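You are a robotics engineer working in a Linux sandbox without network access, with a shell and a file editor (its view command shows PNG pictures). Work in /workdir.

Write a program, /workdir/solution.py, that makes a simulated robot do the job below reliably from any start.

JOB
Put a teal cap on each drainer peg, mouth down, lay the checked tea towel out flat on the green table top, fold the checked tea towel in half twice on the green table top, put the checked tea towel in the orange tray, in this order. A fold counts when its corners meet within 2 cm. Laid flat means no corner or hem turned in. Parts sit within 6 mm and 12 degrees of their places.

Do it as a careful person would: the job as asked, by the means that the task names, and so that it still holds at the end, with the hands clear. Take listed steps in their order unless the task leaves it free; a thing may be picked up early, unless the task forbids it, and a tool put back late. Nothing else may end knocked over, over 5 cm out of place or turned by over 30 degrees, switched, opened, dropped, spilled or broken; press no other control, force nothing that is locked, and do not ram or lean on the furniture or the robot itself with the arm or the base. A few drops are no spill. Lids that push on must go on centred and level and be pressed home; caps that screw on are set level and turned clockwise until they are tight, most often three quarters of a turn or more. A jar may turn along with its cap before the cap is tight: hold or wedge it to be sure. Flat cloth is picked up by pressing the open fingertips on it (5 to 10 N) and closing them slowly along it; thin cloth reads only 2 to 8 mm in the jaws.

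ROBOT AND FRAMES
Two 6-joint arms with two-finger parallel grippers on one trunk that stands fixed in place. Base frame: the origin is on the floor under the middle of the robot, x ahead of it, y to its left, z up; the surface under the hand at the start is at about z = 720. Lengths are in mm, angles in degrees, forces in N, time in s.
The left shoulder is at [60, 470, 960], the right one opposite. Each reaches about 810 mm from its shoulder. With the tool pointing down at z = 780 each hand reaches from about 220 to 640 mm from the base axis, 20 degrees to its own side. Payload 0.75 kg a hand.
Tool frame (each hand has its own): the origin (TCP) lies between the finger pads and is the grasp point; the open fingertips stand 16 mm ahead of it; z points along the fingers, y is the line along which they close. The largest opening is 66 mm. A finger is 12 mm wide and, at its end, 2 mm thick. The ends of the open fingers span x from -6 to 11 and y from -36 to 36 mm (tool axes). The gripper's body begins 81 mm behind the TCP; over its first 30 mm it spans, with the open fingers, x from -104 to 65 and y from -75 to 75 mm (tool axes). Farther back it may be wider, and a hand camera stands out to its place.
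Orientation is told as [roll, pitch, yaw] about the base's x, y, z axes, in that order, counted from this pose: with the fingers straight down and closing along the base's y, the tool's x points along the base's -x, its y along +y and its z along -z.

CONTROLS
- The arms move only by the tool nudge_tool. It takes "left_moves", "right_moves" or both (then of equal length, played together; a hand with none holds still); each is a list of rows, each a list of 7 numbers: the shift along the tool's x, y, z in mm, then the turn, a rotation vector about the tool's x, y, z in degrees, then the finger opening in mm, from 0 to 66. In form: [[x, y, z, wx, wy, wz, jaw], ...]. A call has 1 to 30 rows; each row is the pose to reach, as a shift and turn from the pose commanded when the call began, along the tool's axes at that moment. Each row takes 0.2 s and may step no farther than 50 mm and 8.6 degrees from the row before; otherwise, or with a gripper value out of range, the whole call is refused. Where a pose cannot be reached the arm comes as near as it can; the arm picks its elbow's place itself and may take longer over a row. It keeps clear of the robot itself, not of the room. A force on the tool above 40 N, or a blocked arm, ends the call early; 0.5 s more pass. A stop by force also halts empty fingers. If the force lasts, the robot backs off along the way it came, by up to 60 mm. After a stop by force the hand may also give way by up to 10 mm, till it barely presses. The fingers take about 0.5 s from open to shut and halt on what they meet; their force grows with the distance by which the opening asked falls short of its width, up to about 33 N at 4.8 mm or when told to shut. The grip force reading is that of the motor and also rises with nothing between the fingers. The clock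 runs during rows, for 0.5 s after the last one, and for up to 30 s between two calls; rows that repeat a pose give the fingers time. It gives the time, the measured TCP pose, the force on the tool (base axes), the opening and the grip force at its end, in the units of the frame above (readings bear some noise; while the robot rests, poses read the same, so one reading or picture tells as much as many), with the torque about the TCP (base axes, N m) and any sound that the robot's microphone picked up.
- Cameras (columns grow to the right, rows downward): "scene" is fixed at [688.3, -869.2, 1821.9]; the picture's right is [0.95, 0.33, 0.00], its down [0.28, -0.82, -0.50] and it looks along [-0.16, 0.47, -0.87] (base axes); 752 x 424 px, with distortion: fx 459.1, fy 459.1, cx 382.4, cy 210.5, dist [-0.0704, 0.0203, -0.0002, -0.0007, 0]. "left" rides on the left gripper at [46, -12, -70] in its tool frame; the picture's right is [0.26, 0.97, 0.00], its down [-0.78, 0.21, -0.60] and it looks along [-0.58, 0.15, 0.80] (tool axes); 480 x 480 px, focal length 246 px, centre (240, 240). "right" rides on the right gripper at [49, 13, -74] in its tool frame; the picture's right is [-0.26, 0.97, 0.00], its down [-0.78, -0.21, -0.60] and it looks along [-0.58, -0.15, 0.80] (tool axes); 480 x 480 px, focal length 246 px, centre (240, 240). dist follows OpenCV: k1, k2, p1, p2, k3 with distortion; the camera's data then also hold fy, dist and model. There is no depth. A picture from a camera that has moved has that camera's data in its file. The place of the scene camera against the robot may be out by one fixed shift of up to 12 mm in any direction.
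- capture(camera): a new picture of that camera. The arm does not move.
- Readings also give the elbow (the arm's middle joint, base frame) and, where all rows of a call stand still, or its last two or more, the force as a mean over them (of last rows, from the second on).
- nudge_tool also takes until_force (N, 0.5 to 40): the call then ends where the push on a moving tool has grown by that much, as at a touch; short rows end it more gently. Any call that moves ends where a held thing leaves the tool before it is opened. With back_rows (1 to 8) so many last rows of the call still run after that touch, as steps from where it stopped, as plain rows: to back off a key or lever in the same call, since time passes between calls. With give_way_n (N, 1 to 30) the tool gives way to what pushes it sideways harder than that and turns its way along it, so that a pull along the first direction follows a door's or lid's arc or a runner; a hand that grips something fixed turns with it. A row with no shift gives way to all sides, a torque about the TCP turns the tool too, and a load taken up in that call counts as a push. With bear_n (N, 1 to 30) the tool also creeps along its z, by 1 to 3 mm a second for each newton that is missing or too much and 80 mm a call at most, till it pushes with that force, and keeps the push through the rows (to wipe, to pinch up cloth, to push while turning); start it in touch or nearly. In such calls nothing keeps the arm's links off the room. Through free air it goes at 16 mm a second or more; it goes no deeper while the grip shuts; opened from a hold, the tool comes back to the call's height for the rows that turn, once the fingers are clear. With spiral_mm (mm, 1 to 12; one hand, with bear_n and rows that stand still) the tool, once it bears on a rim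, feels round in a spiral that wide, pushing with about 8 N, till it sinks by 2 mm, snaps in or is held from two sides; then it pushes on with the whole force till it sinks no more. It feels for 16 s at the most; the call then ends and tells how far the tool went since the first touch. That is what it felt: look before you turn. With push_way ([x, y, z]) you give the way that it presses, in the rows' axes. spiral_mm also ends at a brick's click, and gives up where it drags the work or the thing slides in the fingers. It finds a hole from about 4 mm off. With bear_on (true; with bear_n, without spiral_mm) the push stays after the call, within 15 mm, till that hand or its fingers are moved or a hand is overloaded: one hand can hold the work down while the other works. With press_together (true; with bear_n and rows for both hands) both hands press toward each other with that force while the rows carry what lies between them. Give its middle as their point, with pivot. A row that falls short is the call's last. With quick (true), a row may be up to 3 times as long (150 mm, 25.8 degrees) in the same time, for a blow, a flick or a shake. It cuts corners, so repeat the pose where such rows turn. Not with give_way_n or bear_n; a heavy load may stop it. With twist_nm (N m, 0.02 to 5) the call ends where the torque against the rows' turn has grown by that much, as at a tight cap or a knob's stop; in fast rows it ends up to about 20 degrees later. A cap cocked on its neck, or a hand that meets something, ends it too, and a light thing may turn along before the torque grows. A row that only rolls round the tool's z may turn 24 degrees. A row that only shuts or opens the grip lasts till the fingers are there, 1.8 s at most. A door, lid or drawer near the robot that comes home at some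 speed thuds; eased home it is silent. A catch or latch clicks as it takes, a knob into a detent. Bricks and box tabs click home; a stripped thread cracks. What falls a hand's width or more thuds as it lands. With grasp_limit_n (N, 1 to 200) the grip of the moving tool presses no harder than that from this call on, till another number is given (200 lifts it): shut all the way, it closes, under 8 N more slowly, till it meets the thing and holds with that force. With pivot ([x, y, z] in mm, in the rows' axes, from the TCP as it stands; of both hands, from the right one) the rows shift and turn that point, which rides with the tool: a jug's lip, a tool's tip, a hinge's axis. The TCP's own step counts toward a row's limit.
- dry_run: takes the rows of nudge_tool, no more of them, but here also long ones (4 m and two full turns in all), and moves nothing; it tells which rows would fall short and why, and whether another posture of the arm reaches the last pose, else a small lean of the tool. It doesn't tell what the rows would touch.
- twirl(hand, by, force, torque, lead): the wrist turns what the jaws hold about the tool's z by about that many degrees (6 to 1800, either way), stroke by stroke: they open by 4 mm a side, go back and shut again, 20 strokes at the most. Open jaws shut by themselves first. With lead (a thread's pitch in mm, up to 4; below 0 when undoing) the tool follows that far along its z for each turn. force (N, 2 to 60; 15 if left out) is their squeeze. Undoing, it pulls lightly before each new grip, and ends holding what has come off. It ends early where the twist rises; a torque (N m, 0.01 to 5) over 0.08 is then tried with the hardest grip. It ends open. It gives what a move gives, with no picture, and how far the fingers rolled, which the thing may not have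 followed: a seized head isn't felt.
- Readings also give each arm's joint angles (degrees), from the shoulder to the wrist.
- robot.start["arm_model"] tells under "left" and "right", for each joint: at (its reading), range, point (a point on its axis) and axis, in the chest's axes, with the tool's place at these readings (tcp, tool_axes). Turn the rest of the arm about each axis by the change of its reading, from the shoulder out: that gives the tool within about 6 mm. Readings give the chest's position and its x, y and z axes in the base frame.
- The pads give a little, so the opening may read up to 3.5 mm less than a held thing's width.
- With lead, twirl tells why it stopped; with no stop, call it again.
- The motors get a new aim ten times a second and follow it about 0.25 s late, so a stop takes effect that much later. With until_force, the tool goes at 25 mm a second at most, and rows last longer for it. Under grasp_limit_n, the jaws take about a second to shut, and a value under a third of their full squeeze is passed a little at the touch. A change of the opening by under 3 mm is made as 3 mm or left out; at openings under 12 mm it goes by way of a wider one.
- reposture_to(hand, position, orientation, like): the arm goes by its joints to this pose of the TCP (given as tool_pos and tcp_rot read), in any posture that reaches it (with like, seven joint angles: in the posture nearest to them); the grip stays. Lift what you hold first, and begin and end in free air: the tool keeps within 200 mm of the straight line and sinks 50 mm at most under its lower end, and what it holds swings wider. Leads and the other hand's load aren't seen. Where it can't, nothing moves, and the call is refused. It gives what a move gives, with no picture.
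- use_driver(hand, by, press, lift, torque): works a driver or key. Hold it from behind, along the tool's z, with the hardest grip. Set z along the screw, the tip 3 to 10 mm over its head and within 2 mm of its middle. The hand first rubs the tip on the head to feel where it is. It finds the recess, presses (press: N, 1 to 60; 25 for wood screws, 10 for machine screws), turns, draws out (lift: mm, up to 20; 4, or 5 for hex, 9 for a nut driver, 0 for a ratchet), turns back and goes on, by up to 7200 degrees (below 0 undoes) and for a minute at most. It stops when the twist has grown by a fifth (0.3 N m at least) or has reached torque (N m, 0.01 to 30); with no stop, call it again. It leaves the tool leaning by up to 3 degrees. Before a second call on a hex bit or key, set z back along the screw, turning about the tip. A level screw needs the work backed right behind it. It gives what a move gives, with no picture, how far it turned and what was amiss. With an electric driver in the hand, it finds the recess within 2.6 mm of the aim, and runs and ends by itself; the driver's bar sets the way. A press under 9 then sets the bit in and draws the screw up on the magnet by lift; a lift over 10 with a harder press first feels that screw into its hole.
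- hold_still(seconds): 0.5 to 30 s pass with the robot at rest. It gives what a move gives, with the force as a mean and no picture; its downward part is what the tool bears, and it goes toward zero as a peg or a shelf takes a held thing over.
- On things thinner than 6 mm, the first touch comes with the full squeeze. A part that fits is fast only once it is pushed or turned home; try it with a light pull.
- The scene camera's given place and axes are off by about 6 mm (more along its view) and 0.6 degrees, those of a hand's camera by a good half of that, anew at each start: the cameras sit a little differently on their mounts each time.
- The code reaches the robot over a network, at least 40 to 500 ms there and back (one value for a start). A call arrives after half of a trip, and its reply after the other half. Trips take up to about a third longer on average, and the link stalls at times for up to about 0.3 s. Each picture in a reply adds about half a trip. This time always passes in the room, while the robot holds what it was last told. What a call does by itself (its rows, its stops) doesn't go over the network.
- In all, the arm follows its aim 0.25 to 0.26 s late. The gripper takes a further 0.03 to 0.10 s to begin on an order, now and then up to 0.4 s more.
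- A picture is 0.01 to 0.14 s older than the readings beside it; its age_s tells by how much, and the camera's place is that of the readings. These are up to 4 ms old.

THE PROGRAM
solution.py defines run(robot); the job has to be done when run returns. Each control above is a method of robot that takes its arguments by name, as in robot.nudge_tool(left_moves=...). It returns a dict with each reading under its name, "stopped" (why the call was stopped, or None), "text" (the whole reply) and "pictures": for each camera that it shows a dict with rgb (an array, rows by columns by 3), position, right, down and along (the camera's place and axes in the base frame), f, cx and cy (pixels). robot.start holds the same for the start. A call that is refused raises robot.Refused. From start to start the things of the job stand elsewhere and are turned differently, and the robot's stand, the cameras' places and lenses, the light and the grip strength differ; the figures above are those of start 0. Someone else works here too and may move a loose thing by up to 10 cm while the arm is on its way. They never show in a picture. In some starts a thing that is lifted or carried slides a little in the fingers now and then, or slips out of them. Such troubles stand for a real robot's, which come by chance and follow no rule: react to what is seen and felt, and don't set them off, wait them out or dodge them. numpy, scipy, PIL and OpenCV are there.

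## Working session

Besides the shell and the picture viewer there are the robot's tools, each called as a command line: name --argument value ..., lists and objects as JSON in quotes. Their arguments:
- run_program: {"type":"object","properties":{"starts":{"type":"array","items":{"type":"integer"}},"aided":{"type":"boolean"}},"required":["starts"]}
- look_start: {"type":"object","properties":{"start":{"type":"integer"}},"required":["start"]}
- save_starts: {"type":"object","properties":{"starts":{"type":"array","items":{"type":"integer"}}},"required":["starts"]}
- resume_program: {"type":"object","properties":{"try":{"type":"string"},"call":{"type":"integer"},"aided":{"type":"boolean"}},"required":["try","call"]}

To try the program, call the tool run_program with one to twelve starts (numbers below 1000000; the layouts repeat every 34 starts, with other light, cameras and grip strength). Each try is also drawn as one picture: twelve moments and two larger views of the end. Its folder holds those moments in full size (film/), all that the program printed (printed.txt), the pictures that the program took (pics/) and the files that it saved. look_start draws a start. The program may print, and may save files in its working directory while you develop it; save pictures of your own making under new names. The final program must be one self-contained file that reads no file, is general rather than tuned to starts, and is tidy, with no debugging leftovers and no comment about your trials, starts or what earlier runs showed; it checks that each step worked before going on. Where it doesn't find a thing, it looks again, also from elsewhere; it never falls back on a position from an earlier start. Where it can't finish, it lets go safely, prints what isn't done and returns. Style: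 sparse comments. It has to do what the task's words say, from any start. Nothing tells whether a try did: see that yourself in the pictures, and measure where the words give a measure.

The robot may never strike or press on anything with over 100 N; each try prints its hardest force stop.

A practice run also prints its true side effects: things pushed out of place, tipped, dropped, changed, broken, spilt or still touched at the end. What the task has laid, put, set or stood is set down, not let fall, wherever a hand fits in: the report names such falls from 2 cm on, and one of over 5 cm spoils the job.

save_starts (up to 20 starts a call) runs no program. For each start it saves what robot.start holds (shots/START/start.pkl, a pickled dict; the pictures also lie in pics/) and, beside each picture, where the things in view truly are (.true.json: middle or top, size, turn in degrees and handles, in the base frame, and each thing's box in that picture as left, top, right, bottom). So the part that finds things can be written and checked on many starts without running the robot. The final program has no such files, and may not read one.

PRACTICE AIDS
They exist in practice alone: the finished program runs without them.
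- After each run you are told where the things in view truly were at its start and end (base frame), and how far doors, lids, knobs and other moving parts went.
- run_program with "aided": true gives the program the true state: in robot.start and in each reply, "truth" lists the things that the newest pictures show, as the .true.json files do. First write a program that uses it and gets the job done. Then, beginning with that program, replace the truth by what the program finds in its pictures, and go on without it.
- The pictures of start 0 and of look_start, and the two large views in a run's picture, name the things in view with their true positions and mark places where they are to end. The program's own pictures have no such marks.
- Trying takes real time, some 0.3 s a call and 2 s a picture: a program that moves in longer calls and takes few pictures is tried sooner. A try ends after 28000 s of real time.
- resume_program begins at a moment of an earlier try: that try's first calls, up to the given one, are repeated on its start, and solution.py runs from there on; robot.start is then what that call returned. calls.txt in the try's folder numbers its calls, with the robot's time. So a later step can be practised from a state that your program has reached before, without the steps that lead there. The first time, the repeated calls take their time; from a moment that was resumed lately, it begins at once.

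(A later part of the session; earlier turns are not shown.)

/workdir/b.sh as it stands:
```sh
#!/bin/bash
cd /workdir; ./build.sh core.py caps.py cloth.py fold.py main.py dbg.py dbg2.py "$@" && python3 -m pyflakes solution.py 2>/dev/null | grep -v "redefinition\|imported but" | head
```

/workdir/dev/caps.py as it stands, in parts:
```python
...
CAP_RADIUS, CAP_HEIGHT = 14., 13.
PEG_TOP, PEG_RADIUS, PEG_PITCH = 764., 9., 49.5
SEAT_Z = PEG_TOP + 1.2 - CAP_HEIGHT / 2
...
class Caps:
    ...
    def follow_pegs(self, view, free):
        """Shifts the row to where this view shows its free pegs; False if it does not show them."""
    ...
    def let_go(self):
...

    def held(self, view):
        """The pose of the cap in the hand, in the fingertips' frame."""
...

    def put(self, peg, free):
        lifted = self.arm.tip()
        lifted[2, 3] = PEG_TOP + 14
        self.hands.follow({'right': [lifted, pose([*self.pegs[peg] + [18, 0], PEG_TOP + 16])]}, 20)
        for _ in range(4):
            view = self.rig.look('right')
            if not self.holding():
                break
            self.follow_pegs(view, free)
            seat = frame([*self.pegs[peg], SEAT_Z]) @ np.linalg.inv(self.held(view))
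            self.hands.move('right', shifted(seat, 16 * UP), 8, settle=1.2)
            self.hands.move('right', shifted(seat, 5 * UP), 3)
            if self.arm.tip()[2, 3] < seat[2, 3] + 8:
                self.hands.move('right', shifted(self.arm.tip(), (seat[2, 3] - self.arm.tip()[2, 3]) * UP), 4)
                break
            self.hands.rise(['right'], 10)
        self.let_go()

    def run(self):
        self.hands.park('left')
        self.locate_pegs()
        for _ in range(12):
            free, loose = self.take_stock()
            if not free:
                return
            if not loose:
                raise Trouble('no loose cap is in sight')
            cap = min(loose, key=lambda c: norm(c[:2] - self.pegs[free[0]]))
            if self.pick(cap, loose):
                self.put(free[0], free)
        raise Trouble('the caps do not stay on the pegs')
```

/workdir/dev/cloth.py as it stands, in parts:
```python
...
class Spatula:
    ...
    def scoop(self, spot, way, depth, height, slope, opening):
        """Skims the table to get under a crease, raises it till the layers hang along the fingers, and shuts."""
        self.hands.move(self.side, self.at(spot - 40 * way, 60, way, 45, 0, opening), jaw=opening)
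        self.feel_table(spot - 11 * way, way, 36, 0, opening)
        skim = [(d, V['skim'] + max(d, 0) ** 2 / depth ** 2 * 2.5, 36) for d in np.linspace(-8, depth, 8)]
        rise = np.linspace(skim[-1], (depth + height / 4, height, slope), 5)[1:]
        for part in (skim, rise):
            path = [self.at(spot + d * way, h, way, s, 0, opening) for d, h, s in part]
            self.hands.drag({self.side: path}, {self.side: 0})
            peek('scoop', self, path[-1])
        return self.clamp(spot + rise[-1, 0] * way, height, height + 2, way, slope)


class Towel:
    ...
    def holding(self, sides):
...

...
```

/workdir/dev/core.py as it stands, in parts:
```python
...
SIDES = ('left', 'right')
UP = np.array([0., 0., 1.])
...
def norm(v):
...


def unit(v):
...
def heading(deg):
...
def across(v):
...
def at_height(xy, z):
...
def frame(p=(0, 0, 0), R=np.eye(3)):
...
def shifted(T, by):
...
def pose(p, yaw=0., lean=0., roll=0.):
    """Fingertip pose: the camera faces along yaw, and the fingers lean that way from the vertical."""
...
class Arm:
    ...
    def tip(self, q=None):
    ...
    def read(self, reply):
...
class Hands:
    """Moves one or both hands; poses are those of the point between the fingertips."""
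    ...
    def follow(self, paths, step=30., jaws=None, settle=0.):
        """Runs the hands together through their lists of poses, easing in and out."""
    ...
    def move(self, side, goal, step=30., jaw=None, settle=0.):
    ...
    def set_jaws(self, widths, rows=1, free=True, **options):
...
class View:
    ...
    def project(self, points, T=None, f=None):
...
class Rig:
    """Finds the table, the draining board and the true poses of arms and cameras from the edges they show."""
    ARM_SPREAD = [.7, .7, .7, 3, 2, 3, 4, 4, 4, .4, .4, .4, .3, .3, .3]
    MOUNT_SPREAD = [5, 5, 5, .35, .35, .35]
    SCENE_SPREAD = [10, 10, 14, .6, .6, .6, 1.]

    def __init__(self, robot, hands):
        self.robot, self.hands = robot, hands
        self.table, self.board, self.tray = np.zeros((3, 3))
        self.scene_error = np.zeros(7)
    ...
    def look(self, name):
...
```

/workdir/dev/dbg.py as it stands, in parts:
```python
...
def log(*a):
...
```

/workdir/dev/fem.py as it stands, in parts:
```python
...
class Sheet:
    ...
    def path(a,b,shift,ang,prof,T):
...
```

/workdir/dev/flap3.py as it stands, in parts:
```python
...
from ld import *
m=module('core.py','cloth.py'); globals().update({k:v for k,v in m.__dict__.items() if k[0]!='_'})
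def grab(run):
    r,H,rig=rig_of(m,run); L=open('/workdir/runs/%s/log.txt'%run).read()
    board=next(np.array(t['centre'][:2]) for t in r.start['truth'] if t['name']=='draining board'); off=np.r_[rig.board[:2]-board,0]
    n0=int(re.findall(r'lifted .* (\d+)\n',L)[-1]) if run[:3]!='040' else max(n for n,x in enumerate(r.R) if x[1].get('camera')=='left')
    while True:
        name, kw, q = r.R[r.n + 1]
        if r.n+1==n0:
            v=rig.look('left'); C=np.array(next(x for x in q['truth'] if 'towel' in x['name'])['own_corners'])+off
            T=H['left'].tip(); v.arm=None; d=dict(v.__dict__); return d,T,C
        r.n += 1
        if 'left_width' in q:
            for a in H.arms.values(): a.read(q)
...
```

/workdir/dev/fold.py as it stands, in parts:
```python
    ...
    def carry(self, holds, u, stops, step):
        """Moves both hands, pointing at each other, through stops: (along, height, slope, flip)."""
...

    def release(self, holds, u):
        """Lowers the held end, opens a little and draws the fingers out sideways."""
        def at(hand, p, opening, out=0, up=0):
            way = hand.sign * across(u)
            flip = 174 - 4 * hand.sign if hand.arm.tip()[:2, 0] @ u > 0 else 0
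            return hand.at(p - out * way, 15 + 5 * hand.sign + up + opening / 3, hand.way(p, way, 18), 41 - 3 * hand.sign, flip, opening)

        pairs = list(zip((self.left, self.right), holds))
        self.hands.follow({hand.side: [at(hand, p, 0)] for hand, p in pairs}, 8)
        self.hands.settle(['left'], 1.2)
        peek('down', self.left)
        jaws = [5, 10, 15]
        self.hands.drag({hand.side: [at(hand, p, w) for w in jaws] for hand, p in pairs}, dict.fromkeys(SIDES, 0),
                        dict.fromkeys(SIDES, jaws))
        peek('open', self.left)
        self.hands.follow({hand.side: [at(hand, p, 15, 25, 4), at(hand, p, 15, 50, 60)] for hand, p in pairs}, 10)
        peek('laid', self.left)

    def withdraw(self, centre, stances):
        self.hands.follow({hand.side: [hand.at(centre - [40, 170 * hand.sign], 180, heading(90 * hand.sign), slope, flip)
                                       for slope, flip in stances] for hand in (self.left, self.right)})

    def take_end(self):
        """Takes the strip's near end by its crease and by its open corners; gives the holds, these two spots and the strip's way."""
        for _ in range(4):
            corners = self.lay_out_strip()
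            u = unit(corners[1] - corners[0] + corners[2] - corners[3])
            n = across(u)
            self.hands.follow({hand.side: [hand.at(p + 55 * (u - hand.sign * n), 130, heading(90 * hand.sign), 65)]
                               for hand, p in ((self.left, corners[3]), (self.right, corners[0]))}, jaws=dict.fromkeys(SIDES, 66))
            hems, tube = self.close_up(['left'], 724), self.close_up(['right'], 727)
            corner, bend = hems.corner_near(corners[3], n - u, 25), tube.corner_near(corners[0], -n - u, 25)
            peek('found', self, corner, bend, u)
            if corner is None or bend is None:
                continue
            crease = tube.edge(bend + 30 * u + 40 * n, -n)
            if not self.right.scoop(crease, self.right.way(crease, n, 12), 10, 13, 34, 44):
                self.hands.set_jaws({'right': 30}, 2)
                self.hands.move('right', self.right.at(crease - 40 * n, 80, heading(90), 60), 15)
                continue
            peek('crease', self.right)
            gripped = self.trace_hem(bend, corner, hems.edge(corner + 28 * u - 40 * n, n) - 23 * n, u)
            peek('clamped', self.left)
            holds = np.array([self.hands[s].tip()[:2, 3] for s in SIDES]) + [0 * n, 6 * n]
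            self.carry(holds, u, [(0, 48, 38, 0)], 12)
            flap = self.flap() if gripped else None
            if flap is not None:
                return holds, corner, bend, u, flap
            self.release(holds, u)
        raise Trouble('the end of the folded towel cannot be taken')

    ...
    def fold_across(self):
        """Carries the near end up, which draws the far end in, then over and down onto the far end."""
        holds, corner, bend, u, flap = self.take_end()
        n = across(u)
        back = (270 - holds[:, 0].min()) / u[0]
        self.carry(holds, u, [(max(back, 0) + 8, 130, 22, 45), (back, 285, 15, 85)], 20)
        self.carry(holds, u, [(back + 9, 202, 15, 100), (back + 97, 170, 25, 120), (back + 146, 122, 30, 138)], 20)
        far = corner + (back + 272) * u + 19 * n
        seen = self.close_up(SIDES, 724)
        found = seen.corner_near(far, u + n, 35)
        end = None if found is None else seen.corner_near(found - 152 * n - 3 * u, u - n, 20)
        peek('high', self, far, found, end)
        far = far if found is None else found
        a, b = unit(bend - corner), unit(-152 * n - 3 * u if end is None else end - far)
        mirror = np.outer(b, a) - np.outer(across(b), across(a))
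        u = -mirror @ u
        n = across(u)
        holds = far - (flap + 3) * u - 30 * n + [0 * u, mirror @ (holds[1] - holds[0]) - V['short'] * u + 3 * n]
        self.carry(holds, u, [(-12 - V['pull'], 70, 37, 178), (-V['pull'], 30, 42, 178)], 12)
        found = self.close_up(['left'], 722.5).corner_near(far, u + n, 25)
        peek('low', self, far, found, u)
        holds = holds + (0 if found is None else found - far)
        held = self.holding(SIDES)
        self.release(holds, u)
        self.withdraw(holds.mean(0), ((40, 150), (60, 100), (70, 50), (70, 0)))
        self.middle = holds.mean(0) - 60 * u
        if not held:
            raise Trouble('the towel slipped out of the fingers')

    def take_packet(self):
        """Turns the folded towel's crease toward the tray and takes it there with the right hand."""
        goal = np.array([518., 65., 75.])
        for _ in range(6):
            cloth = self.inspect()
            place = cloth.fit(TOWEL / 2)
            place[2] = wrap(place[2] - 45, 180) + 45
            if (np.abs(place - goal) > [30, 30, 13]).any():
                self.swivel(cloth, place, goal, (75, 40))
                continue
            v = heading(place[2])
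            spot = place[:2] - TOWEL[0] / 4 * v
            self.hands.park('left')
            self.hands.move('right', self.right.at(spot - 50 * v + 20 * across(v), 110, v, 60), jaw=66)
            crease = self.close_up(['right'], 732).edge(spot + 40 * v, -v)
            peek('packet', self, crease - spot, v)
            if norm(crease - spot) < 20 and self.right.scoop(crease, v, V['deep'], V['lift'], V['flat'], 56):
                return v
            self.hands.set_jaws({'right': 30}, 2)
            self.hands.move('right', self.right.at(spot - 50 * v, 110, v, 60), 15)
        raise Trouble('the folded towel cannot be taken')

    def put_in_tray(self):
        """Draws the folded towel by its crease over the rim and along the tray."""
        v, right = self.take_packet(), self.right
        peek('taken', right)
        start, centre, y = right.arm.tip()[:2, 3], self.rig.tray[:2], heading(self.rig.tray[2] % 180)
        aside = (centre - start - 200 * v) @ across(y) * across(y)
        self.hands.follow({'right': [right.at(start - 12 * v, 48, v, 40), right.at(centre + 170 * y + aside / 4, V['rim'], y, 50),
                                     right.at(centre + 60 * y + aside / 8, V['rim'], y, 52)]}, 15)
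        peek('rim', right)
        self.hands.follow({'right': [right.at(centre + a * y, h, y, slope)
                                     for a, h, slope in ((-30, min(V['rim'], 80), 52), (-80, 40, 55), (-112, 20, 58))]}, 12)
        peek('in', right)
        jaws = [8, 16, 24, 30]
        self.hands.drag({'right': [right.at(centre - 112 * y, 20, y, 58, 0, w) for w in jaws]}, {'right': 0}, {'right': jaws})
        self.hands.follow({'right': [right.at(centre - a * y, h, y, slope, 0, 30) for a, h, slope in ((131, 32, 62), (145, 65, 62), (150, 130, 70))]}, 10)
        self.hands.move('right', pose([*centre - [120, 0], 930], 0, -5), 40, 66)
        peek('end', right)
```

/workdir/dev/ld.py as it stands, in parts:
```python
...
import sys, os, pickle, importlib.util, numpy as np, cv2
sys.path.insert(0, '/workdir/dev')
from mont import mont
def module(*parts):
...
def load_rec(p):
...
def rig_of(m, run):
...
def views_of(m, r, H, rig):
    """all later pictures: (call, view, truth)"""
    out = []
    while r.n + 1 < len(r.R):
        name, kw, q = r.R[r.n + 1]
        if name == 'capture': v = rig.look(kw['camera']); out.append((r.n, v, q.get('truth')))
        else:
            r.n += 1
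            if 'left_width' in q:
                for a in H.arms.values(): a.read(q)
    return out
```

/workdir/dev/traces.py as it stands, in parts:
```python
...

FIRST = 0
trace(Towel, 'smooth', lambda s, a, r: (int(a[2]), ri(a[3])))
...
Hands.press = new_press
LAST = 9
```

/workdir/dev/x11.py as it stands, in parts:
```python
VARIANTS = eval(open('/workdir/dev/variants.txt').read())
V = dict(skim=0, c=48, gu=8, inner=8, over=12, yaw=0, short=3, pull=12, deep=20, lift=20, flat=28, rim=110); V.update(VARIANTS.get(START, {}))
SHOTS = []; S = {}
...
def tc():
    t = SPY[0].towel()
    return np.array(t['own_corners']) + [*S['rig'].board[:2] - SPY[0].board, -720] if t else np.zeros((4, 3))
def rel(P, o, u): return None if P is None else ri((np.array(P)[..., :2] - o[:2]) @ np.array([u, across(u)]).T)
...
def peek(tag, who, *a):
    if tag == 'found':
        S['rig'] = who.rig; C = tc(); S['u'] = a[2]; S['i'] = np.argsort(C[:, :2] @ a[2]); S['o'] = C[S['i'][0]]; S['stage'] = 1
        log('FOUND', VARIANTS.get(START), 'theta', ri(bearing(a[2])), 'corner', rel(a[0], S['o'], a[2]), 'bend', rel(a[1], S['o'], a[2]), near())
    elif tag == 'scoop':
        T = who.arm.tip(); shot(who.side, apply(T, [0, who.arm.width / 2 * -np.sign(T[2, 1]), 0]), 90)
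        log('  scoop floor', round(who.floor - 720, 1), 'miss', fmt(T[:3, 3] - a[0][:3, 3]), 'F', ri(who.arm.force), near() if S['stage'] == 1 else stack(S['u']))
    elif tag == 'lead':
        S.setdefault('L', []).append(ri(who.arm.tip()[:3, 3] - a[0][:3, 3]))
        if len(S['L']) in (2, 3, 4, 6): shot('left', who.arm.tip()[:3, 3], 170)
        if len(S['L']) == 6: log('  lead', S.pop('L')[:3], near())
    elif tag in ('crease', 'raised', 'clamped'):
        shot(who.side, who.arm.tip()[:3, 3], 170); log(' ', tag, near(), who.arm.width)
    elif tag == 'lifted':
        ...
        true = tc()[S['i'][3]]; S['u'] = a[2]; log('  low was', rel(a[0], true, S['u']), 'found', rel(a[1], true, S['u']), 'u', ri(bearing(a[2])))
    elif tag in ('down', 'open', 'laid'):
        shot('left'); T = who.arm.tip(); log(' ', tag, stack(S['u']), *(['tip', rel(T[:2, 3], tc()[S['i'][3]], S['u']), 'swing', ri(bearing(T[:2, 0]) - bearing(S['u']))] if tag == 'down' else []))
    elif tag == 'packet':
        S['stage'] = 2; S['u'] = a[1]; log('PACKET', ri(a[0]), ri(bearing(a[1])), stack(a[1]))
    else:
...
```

```bash
cd /workdir; cat > dev/pegdbg.py <<'EOF'
import sys; sys.path.insert(0,'/workdir/dev')
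from ld import *
m=module('core.py','caps.py'); T=[]
for run in sys.argv[1:]:
    r,H,rig=rig_of(m,run); C=m.Caps(H,rig)
    board=next(np.array(t['centre'][:2]) for t in r.start['truth'] if t['name']=='draining board'); off=rig.board[:2]-board
    true=board+off+[42,0]+np.outer(np.arange(-2,3)*49.5,[0,1])
    old=m.Caps.follow_pegs
    def fp(self,view,free):
        before=self.pegs.copy(); ok=old(self,view,free); peg=free[0]
        h=self.held(view); tr=r.R[r.n][2].get('truth') or []
        c=min((t for t in tr if 'bottle' in t['name']),key=lambda t:m.norm(t['centre']-H['right'].tip()[:3,3]))
        cap=(H['right'].tip()@h)[:3,3]
        print(run[9:],r.n,'peg',peg,ok,'est-true',(self.pegs[peg]-true[peg]).round(1),'step',(self.pegs[peg]-before[peg]).round(1),'cap est-true',(cap[:2]-off-c['centre'][:2]).round(1),'held',h[:3,3].round(1), 'net',(self.pegs[peg]-true[peg]-(cap[:2]-off-c['centre'][:2])).round(1))
        if peg>=3:
            im=np.clip(view.rgb*(90/view.felt_bright),0,255).astype(np.uint8); im=cv2.resize(im,None,fx=2,fy=2,interpolation=cv2.INTER_CUBIC)
            ring=m.at_height(self.pegs[peg]+9*m.heading(np.arange(0,360,20)).T,764)
            for p in view.project(ring): cv2.circle(im,tuple((2*p+.5).astype(int)),1,(255,0,0),-1)
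            T.append(cv2.resize(im[250:750,230:730],(300,300),interpolation=cv2.INTER_AREA))
        return ok
    m.Caps.follow_pegs=fp
    try: C.run()
    except Exception as e: print('end',repr(e)[:80])
    m.Caps.follow_pegs=old
while len(T)%4: T.append(T[0]*0)
cv2.imwrite('v/m.png',np.vstack([np.hstack(T[i:i+4]) for i in range(0,len(T),4)])[...,::-1])
EOF
export OMP_NUM_THREADS=1; python3 dev/pegdbg.py 042_start30 042_start33 042_start32
```

```text
30 38 peg 0 True est-true [-0.5 -0.3] step [-0.4 -0.7] cap est-true [-0.5  0.2] held [-1.3 -0.4 -3.3] net [-0.  -0.5]
30 44 peg 0 True est-true [-0.5 -1.7] step [ 0.  -1.4] cap est-true [-0.4 -0.1] held [-0.9 -0.8 -3.1] net [-0.1 -1.6]
30 65 peg 1 True est-true [-0.5 -1. ] step [0.  0.7] cap est-true [-0.9  0.6] held [ 1.3 -0.4 -2.9] net [ 0.3 -1.6]
30 86 peg 2 True est-true [-0.9 -0.3] step [-0.4  0.7] cap est-true [-0.4  0.6] held [-0.6 -0.2 -3.3] net [-0.4 -0.9]
30 103 peg 3 True est-true [-0.9  0.4] step [0.  0.7] cap est-true [-0.5  0.6] held [ 2.2 -0.2 -2.9] net [-0.4 -0.2]
30 123 peg 4 True est-true [-1.6  1.5] step [-0.7  1.1] cap est-true [-0.4  0.5] held [-0.2 -0.3 -3. ] net [-1.1  0.9]
30 129 peg 4 True est-true [-4.4  3.2] step [-2.8  1.8] cap est-true [0.  0.3] held [-0.8 -0.4 -3.1] net [-4.4  2.9]
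30 136 peg 4 True est-true [-5.1  4.3] step [-0.7  1.1] cap est-true [-0.3  0.7] held [-1.  -0.3 -3.1] net [-4.7  3.6]
30 140 peg 4 True est-true [-7.9  2.5] step [-2.8 -1.8] cap est-true [-0.7  0.6] held [-0.2 -0.4 -3.1] net [-7.2  1.9]
end Trouble('no loose cap is in sight')
33 33 peg 0 True est-true [-0.1 -0.3] step [-0.4 -0.4] cap est-true [0.7 0.4] held [-0.3 -0.5 -3.3] net [-0.8 -0.7]
33 57 peg 1 True est-true [-0.3 -0.3] step [0.4 0. ] cap est-true [0.4 1. ] held [-1.  -0.4 -3.3] net [-0.7 -1.3]
33 74 peg 2 True est-true [-0.8  0.1] step [0.  0.4] cap est-true [-0.7  0.5] held [ 1.  -0.2 -2.9] net [-0.1 -0.5]
33 96 peg 3 True est-true [-0.9  0.4] step [0.4 0.4] cap est-true [-0.4  0.5] held [-0.1 -0.4 -3.2] net [-0.5 -0.1]
33 116 peg 4 True est-true [-1.8  1.8] step [-0.4  1.4] cap est-true [-0.3  0.9] held [-1.2 -0.2 -3.4] net [-1.5  0.9]
33 123 peg 4 True est-true [-4.2  3.2] step [-2.4  1.4] cap est-true [-0.6  0.2] held [-1.1 -0.2 -3.3] net [-3.6  3. ]
33 128 peg 4 True est-true [-7.   0.4] step [-2.8 -2.8] cap est-true [-1.1 -0.4] held [-0.5 -0.2 -3.2] net [-5.9  0.8]
32 35 peg 0 True est-true [-1.2 -1.2] step [ 0.  -1.1] cap est-true [-0.4 -0.8] held [-0.4 -0.3 -3.3] net [-0.8 -0.4]
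32 53 peg 1 True est-true [-0.9 -1.2] step [0.4 0. ] cap est-true [ 0.4 -0.7] held [-2.7 -0.4 -3.6] net [-1.3 -0.5]
32 73 peg 2 True est-true [-1.2 -0.5] step [-0.4  0.7] cap est-true [ 0.4 -0.3] held [-0.7  0.  -3.5] net [-1.6 -0.1]
32 92 peg 3 True est-true [-1.2  0.2] step [0.  0.7] cap est-true [-0.6 -0. ] held [-1.6  0.1 -3.5] net [-0.7  0.2]
32 112 peg 4 True est-true [-1.2  1.3] step [0.  1.1] cap est-true [-0.2 -0. ] held [-1.1 -0.1 -3.4] net [-1.   1.3]
```

View /workdir/v/m.png

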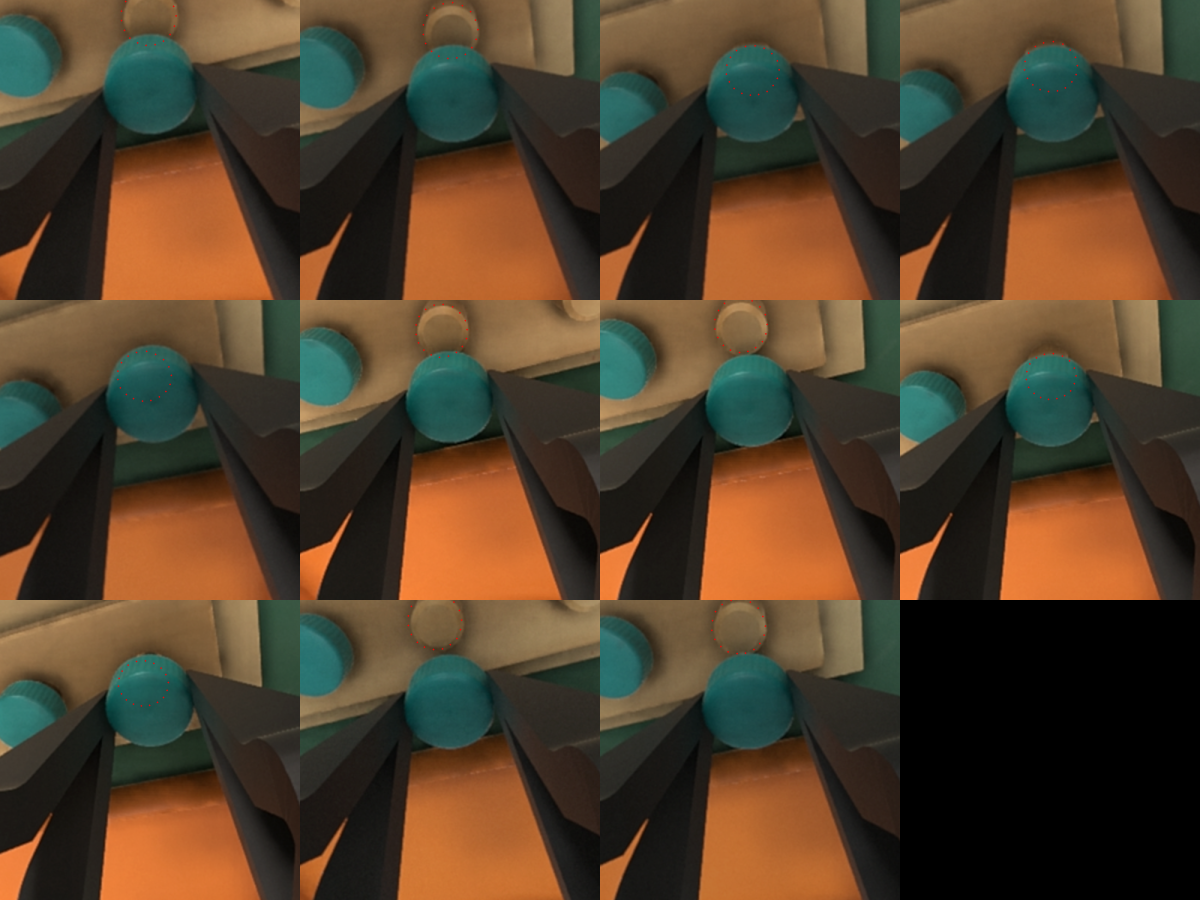

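```bash
cd /workdir; cat > dev/putdbg.py <<'EOF'
import sys; sys.path.insert(0,'/workdir/dev')
from ld import *
m=module('core.py','caps.py')
for run in sys.argv[1:]:
    r,H,rig=rig_of(m,run); C=m.Caps(H,rig); a=H['right']; out=[]
    old=m.Hands.move
    def mv(self,side,goal,step=30.,jaw=None,settle=0.):
        n=r.n; old(self,side,goal,step,jaw,settle); d=a.tip()[:3,3]-goal[:3,3]
        if goal[2,3]>752 and step in (8,3,4): out.append('%s%s%s'%({8:'\n  ',3:' ',4:' seat '}[step],str(d.round(1).tolist()).replace(' ',''),' n%d'%(r.n-n) if step==8 else ' F%d'%a.force[2]))
    m.Hands.move=mv
    try: C.run()
    except Exception as e: pass
    m.Hands.move=old; print(run,''.join(out))
EOF
export OMP_NUM_THREADS=1; python3 dev/putdbg.py 042_start{30,33,32,12,14,16}
```

```text
042_start30 
  [0.4,-0.3,-0.1] n3 [2.1,-0.5,3.0] F3
  [1.1,0.4,0.4] n1 [1.2,1.2,2.8] F2 seat [0.3,-0.1,0.1] F3
  [-0.2,-0.1,-0.2] n2 [0.7,-0.1,2.0] F2 seat [1.6,-0.0,0.8] F3
  [-0.4,0.3,-1.8] n2 [1.8,-0.6,1.8] F2 seat [1.0,0.2,0.6] F5
  [-0.6,0.6,-1.2] n5 [1.5,0.8,1.1] F2 seat [1.1,-0.1,0.6] F3
  [0.6,0.3,-0.8] n3 [-0.4,1.2,3.6] F3
  [0.4,0.6,0.5] n4 [1.7,0.6,3.6] F3
  [0.2,0.7,-0.1] n1 [1.8,1.1,4.8] F7
  [-0.3,-0.2,-0.4] n1 [2.0,0.4,5.4] F2
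042_start33 
  [-0.1,0.1,-1.6] n3 [0.3,-0.4,2.6] F3 seat [0.2,-0.5,1.0] F2
  [-0.4,-0.3,-1.2] n2 [0.0,-0.3,2.0] F2 seat [-0.1,0.0,0.9] F3
  [0.6,0.5,0.0] n4 [0.4,0.4,1.6] F3 seat [1.3,-0.0,1.0] F3
  [0.2,-0.3,0.2] n4 [-1.0,-1.1,2.4] F3 seat [0.3,0.3,0.6] F5
  [-0.2,0.9,-0.7] n4 [1.1,1.0,4.9] F3
  [-1.0,-0.6,-0.3] n2 [0.1,0.0,4.0] F3
  [0.3,0.2,-0.0] n3 [0.9,0.0,0.7] F4 seat [-0.3,-0.1,-0.9] F2
042_start32 
  [-1.1,-0.2,-1.0] n2 [1.0,-0.3,1.3] F3 seat [-0.4,0.0,0.7] F3
  [-0.0,0.3,-1.1] n3 [-1.1,-0.3,1.0] F3 seat [1.5,-0.7,0.1] F2
  [-0.1,0.7,-0.4] n3 [-0.2,1.0,1.9] F3 seat [1.2,0.2,1.4] F3
  [0.7,0.2,-0.5] n3 [0.2,0.0,1.0] F1 seat [0.1,0.3,1.1] F3
  [-0.6,0.1,-1.3] n4 [-1.2,-0.7,2.5] F3 seat [0.3,0.0,0.9] F2
042_start12 
  [-0.3,-0.1,-1.4] n2 [0.3,-0.1,3.0] F3
  [0.4,-0.8,1.2] n2 [0.7,-0.7,0.7] F3 seat [-0.7,0.2,1.0] F5
  [-0.0,-0.4,-1.5] n2 [-0.5,-0.2,2.0] F3 seat [0.8,-0.1,2.2] F3
  [-0.3,0.2,-1.5] n2 [-0.7,1.3,-0.8] F1 seat [-1.3,-0.6,0.2] F3
  [0.4,-0.3,-1.9] n2 [0.5,-0.2,2.7] F3 seat [-1.0,-0.0,-0.0] F3
  [-0.3,-0.3,-1.9] n2 [-0.2,0.1,2.7] F3 seat [1.0,0.4,1.0] F2
042_start14 
  [-0.2,-0.8,0.1] n4 [0.6,1.6,2.4] F3 seat [0.0,0.1,0.9] F4
  [0.9,-0.2,0.9] n3 [0.3,-0.1,0.6] F3 seat [0.3,-0.0,0.7] F4
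  [-0.7,0.4,-0.4] n2 [0.1,0.4,1.5] F2 seat [0.1,0.2,0.5] F1
  [-0.2,0.1,-0.8] n3 [1.4,-0.2,3.5] F3
  [-0.5,-0.1,-1.1] n1 [-0.9,-0.5,2.2] F3 seat [0.3,0.2,0.9] F2
  [0.4,0.1,-0.1] n3 [1.1,0.6,2.8] F0 seat [0.4,0.0,1.8] F2
042_start16 
  [-0.5,-0.2,-2.0] n2 [0.8,-0.2,2.6] F2 seat [1.2,-0.1,1.3] F2
  [-0.4,0.2,-0.9] n3 [1.4,0.5,3.0] F3 seat [-0.5,0.1,0.8] F2
  [-0.6,0.8,-0.7] n2 [1.0,0.7,2.5] F2 seat [-0.1,-0.1,0.9] F7
  [-0.4,-0.1,-1.0] n4 [1.2,1.0,2.6] F3 seat [0.4,0.2,1.1] F3
  [-0.5,-0.3,-1.8] n2 [1.1,0.0,2.7] F3 seat [0.2,0.1,1.3] F3
```

```bash
cd /workdir; for s in $(ls -d runs/0[34]*_start* runs/02[2-9]_start* | sed 's/.*start//' | sort -nu); do echo -n "$s: "; for d in $(ls -d runs/0[34]*_start$s runs/02[2-9]_start$s 2>/dev/null); do [ -f $d/log.txt ] && grep -q "pinch" $d/log.txt && echo -n "$(grep -c 'held thing' $d/log.txt)"; done; echo -n "   "; done; echo; grep -h '!!' runs/04[0-2]_start*/log.txt | cut -c1-150 | sed 's/[0-9]\+ nudge/nudge/' | sort | uniq -c
cat > dev/moved.py <<'EOF'
import sys; sys.path.insert(0,'/workdir/dev')
from ld import *
for run in sys.argv[1:]:
    R=load_rec(run); home=np.array([t['centre'][:2] for t in R[0][2]['truth'] if 'bottle' in t['name']]); seen=set()
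    for n,(name,kw,q) in enumerate(R):
        for t in (q.get('truth') or []) if name=='capture' else []:
            if 'bottle' in t['name'] and t['centre'][2]<740 and np.linalg.norm(home-t['centre'][:2],axis=1).min()>4:
                k=tuple(np.round(t['centre']).astype(int).tolist())
                if k not in seen: seen.add(k); print(run,n,k,end='; ')
EOF
python3 dev/moved.py $(cd runs; ls -d 042_start* 022_start* 021_start*)
```

```text
0:    1: 1000000000   2: 000000200   3: 0000000001   4: 10000110   5: 1000110   6: 2002001001   7: 2000100   8: 0010000000   9: 0000000   10: 1000110110   11: 0010000000   12: 0   13: 0   14: 0   15: 1010000000   16: 1   18: 1   19: 1   20: 1   21: 0   22: 0   23: 1   25: 1   26: 0   27: 0   28: 0   29: 1   30:    31: 03   32: 0   33: 1   
      4    !! nudge_tool ['stopped in row 8 (left hand): the held thing left the tool; the commanded pose is now the measured one']
      7    !! nudge_tool ['stopped in row 8 (right hand): the held thing left the tool; the commanded pose is now the measured one']
022_start19 27 (366, -503, 734); 042_start14 27 (362, -486, 734); 042_start30 147 (366, -281, 734); 
```

```bash
cd /workdir; python3 - <<'EOF'
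s=open('dev/caps.py').read()
a=s.index("    def put(self"); b=s.index("    def run(self)")
s=s[:a]+'''    def lower_onto(self, seat):
        """Lowers the cap toward its seat; False if its rim stands on the peg."""
        self.hands.move('right', shifted(seat, 16 * UP), 8, settle=1.2)
        for height in (5, 2):
            self.hands.move('right', shifted(seat, height * UP), 3)
            above = self.arm.tip()[2, 3] - seat[2, 3]
            if above < 7.5:
                self.hands.move('right', shifted(self.arm.tip(), -above * UP), 4)
                return True
        return False

    def put(self, peg, free):
        """Seats the held cap on the peg, or else sets it down where it was."""
        picked = self.arm.tip()
        for _ in range(4):
            lifted = self.arm.tip()
            lifted[2, 3] = PEG_TOP + 16
            self.hands.follow({'right': [lifted, pose([*self.pegs[peg] + [20, 0], PEG_TOP + 16])]}, 20)
            view = self.rig.look('right')
            if not self.holding():
                break
            self.follow_pegs(view, free)
            if self.lower_onto(frame([*self.pegs[peg], SEAT_Z]) @ np.linalg.inv(self.held(view))):
                break
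        else:
            self.hands.follow({'right': [shifted(self.arm.tip(), 12 * UP), shifted(picked, 52 * UP), picked]}, 12)
        self.let_go()

'''+s[b:]
s=s.replace("764., 9., 49.5","764., 9., 50.")
open('dev/caps.py','w').write(s)
EOF
cat > dev/land.py <<'EOF'
import sys, re; sys.path.insert(0,'/workdir/dev')
from ld import *
m=module('core.py','cloth.py'); r_=lambda a: str(np.round(a).astype(int).tolist()).replace(' ',''); tiles=[]
for run in sys.argv[1:]:
    r,H,rig=rig_of(m,run); L=open('/workdir/runs/%s/log.txt'%run).read()
    n0=int(re.findall(r'lifted .* (\d+)\n',L)[-1]); O=[]
    while len(O)<6:
        name, kw, q = r.R[r.n + 1]; r.n+=1
        if name=='capture' and kw['camera']=='left' and r.n>=n0:
            O.append((np.array(next(x for x in q['truth'] if 'towel' in x['name'])['own_corners']),H['left'].tip(),H['right'].tip(),H['left'].width,q['pictures']['left']['rgb'],q['truth'],r.n))
        elif 'left_width' in q:
            for a in H.arms.values(): a.read(q)
    u=m.unit(O[3][1][:2,0]); M=np.array([[*u,0],[-u[1],u[0],0],[0,0,1]])
    low=lambda T,w: T[:3,3]-w/2*np.sign(T[2,1])*T[:3,1]
    print(run[9:],'calls low->down',O[3][6]-O[2][6]-1,'L low->down',r_(M@(O[3][1]-O[2][1])[:3,3]),'down->open',r_(M@(low(O[4][1],O[4][3])-low(O[3][1],O[3][3]))),'| R',r_(M@(O[3][2]-O[2][2])[:3,3]),r_(M@(low(O[4][2],O[4][3])-low(O[3][2],O[3][3]))),'R-L',r_(M@(O[3][2]-O[3][1])[:3,3]),'at lift',r_(M@(O[0][2]-O[0][1])[:3,3]))
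    if run[9:] in os.environ.get('SHOW','').split():
        for k in (2,3,4,5):
            im=O[k][4]; im=np.clip(im*(215/np.percentile(im,97)),0,255).astype(np.uint8); tiles.append(cv2.resize(im[0:380,50:430],(300,300),interpolation=cv2.INTER_AREA))
if tiles: cv2.imwrite('v/m.png',np.vstack([np.hstack(tiles[i:i+4]) for i in range(0,len(tiles),4)])[...,::-1])
EOF
export OMP_NUM_THREADS=1; SHOW="14 21 23 29" python3 dev/land.py 042_start{12,14,16,18,21,23,25,28,29,32,33}
```

```text
12 calls low->down 1 L low->down [14,0,-20] down->open [-4,-1,-4] | R [14,-1,-9] [1,-3,-2] R-L [-7,-104,8] at lift [2,-106,0]
14 calls low->down 1 L low->down [11,-1,-19] down->open [-3,1,-5] | R [14,-2,-9] [-2,-4,-6] R-L [-9,-105,10] at lift [1,-109,-3]
16 calls low->down 4 L low->down [12,7,-21] down->open [-3,3,-3] | R [13,6,-12] [-4,-3,-5] R-L [-7,-109,8] at lift [5,-116,-7]
18 calls low->down 4 L low->down [8,4,-22] down->open [-5,3,0] | R [11,4,-10] [0,-4,-4] R-L [-9,-99,14] at lift [0,-109,-7]
21 calls low->down 3 L low->down [13,3,-21] down->open [-7,0,-3] | R [14,1,-12] [-3,-3,-3] R-L [-4,-105,12] at lift [-3,-110,-6]
23 calls low->down 1 L low->down [12,1,-19] down->open [-4,0,-5] | R [13,-1,-10] [0,-2,-5] R-L [2,-111,11] at lift [5,-115,-5]
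25 calls low->down 2 L low->down [14,5,-20] down->open [-3,-4,0] | R [14,2,-9] [-4,-2,-6] R-L [-9,-110,9] at lift [-8,-116,-5]
28 calls low->down 1 L low->down [20,-1,-21] down->open [0,1,1] | R [18,1,-10] [-1,-4,-4] R-L [-13,-103,10] at lift [2,-109,-4]
29 calls low->down 6 L low->down [21,2,-20] down->open [-3,-1,0] | R [20,0,-10] [-1,-2,-2] R-L [-6,-109,9] at lift [4,-115,-5]
32 calls low->down 6 L low->down [5,2,-19] down->open [1,2,3] | R [9,3,-10] [-2,-4,-6] R-L [-8,-102,11] at lift [-5,-108,-5]
33 calls low->down 2 L low->down [15,8,-18] down->open [-3,2,-6] | R [16,8,-11] [0,-3,-4] R-L [-9,-110,8] at lift [2,-115,-5]
```

View /workdir/v/m.png

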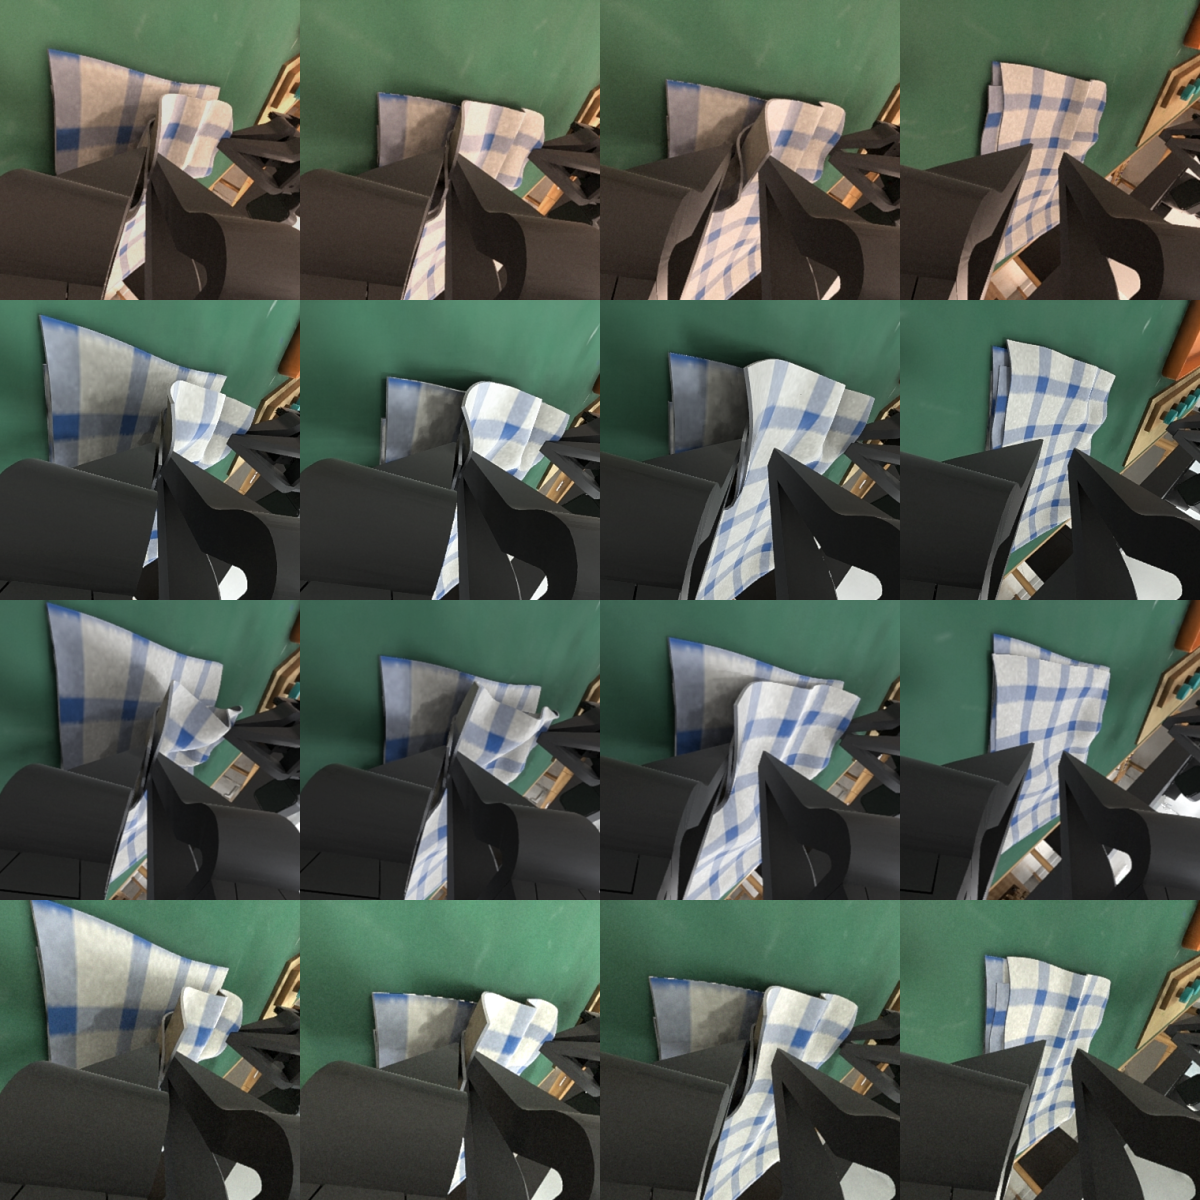

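```bash
cd /workdir; python3 - <<'EOF'
s=open('dev/fold.py').read()
def rep(a,b):
    global s
    assert s.count(a)==1,(s.count(a),a); s=s.replace(a,b)
a=s.index("    def release(self"); b=s.index("    def withdraw(self")
s=s[:a]+'''    def release(self, holds, u):
        """One hand after the other lowers its hold, opens a little and draws its fingers out sideways."""
        for hand, spot, height in ((self.right, holds[1], 21), (self.left, holds[0], V['low'])):
            way = hand.sign * across(u)
            stance = hand.way(spot, way, 18), 41 - 3 * hand.sign, (174 - 4 * hand.sign) * (hand.arm.tip()[:2, 0] @ u > 0)
            self.hands.move(hand.side, hand.at(spot, height, *stance), 8, settle=1.2 if hand is self.left else 0)
            peek('down', hand)
            self.hands.set_jaws({hand.side: V['gape']}, 3)
            peek('open', hand)
            self.hands.follow({hand.side: [hand.at(spot - out * way, height + up, *stance) for out, up in ((28, 2), (52, 55))]}, 10)
        peek('laid', self.left)

'''+s[b:]
rep("corner + 28 * u - 40 * n, n) - 23 * n","corner + 34 * u - 40 * n, n) - 23 * n")
rep("holds = far - (flap + 3) * u - 30 * n + [0 * u, mirror @ (holds[1] - holds[0]) - V['short'] * u + 3 * n]",
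    "holds = far - (12 + flap / 2 + V['bias']) * u - 27 * n + [0 * u, mirror @ (holds[1] - holds[0]) + 3 * n]")
rep("[(-12 - V['pull'], 70, 37, 178), (-V['pull'], 30, 42, 178)], 12)","[(-16, 70, 37, 178), (-5, 34, 42, 178)], 12)")
rep("""        held = self.holding(SIDES)
""","""        self.carry(holds, u, [(-2, 21, 42, 178)], 8)
        held = self.holding(SIDES)
""")
rep("self.right.scoop(crease, v, V['deep'], V['lift'], V['flat'], 56)","self.right.scoop(crease, v, 21, 19, 28, 56)")
s=s.replace("V['rim']","100").replace("min(100, 80)","80")
open('dev/fold.py','w').write(s)
s=open('dev/cloth.py').read()
rep("V['skim'] + max(d, 0) ** 2 / depth ** 2 * 2.5","2.5 * (max(d, 0) / depth) ** 2 - .5")
open('dev/cloth.py','w').write(s)
s=open('dev/x11.py').read()
a=s.index("V = dict("); b=s.index("; V.update")
s=s[:a]+"V = dict(c=48, gu=8, inner=8, over=0, yaw=-.35, bias=2, low=13, gape=14)"+s[b:]
rep("    elif tag in ('down', 'open', 'laid'):\n","    elif tag in ('down', 'open', 'laid'):\n        if who.side == 'right': return\n")
open('dev/x11.py','w').write(s)
s=open('dev/fake2.py').read()
open('dev/fake2.py','w').write(s)
EOF
cat > dev/variants.txt <<'EOF'
{34:dict(), 35:dict(), 36:dict(), 37:dict(), 38:dict(yaw=0), 39:dict(yaw=0), 40:dict(yaw=0), 41:dict(yaw=0), 42:dict(yaw=-.6, over=-3), 43:dict(yaw=-.6, over=-3), 44:dict(yaw=-.6, over=4), 45:dict(yaw=-.6, over=4)}
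EOF
sed -i 's/^FIRST = 0/FIRST = 1/; s/^LAST = 9/LAST = 4/' dev/traces.py; ./b.sh x11.py; export OMP_NUM_THREADS=1; python3 dev/fake2.py 040_start1 8
```

```text
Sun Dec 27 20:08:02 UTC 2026
near 212 beside -203
fast joint right [ 53.  26. 113.  77.  17.  -7.] [ 54.  28. 115. 109.  16. -35.]
down [470.  -7. 735.] yaw -13.0 [ 40.  52.  89. 114.  26. 125.]
down [506. 101. 727.] yaw -21.0 [ 24.  62.  62.  54.  64. 152.]
t 102.79999999999997
t 159.39999999999992
left [ 10.  -9.  49.   1.  23. -66.] [ 54.  63. 133. 158.  90. 152.]
right [ -15.   13.   47.  -10.   16. -107.] [ 58.  66. 119. 156.  92. 142.]
```

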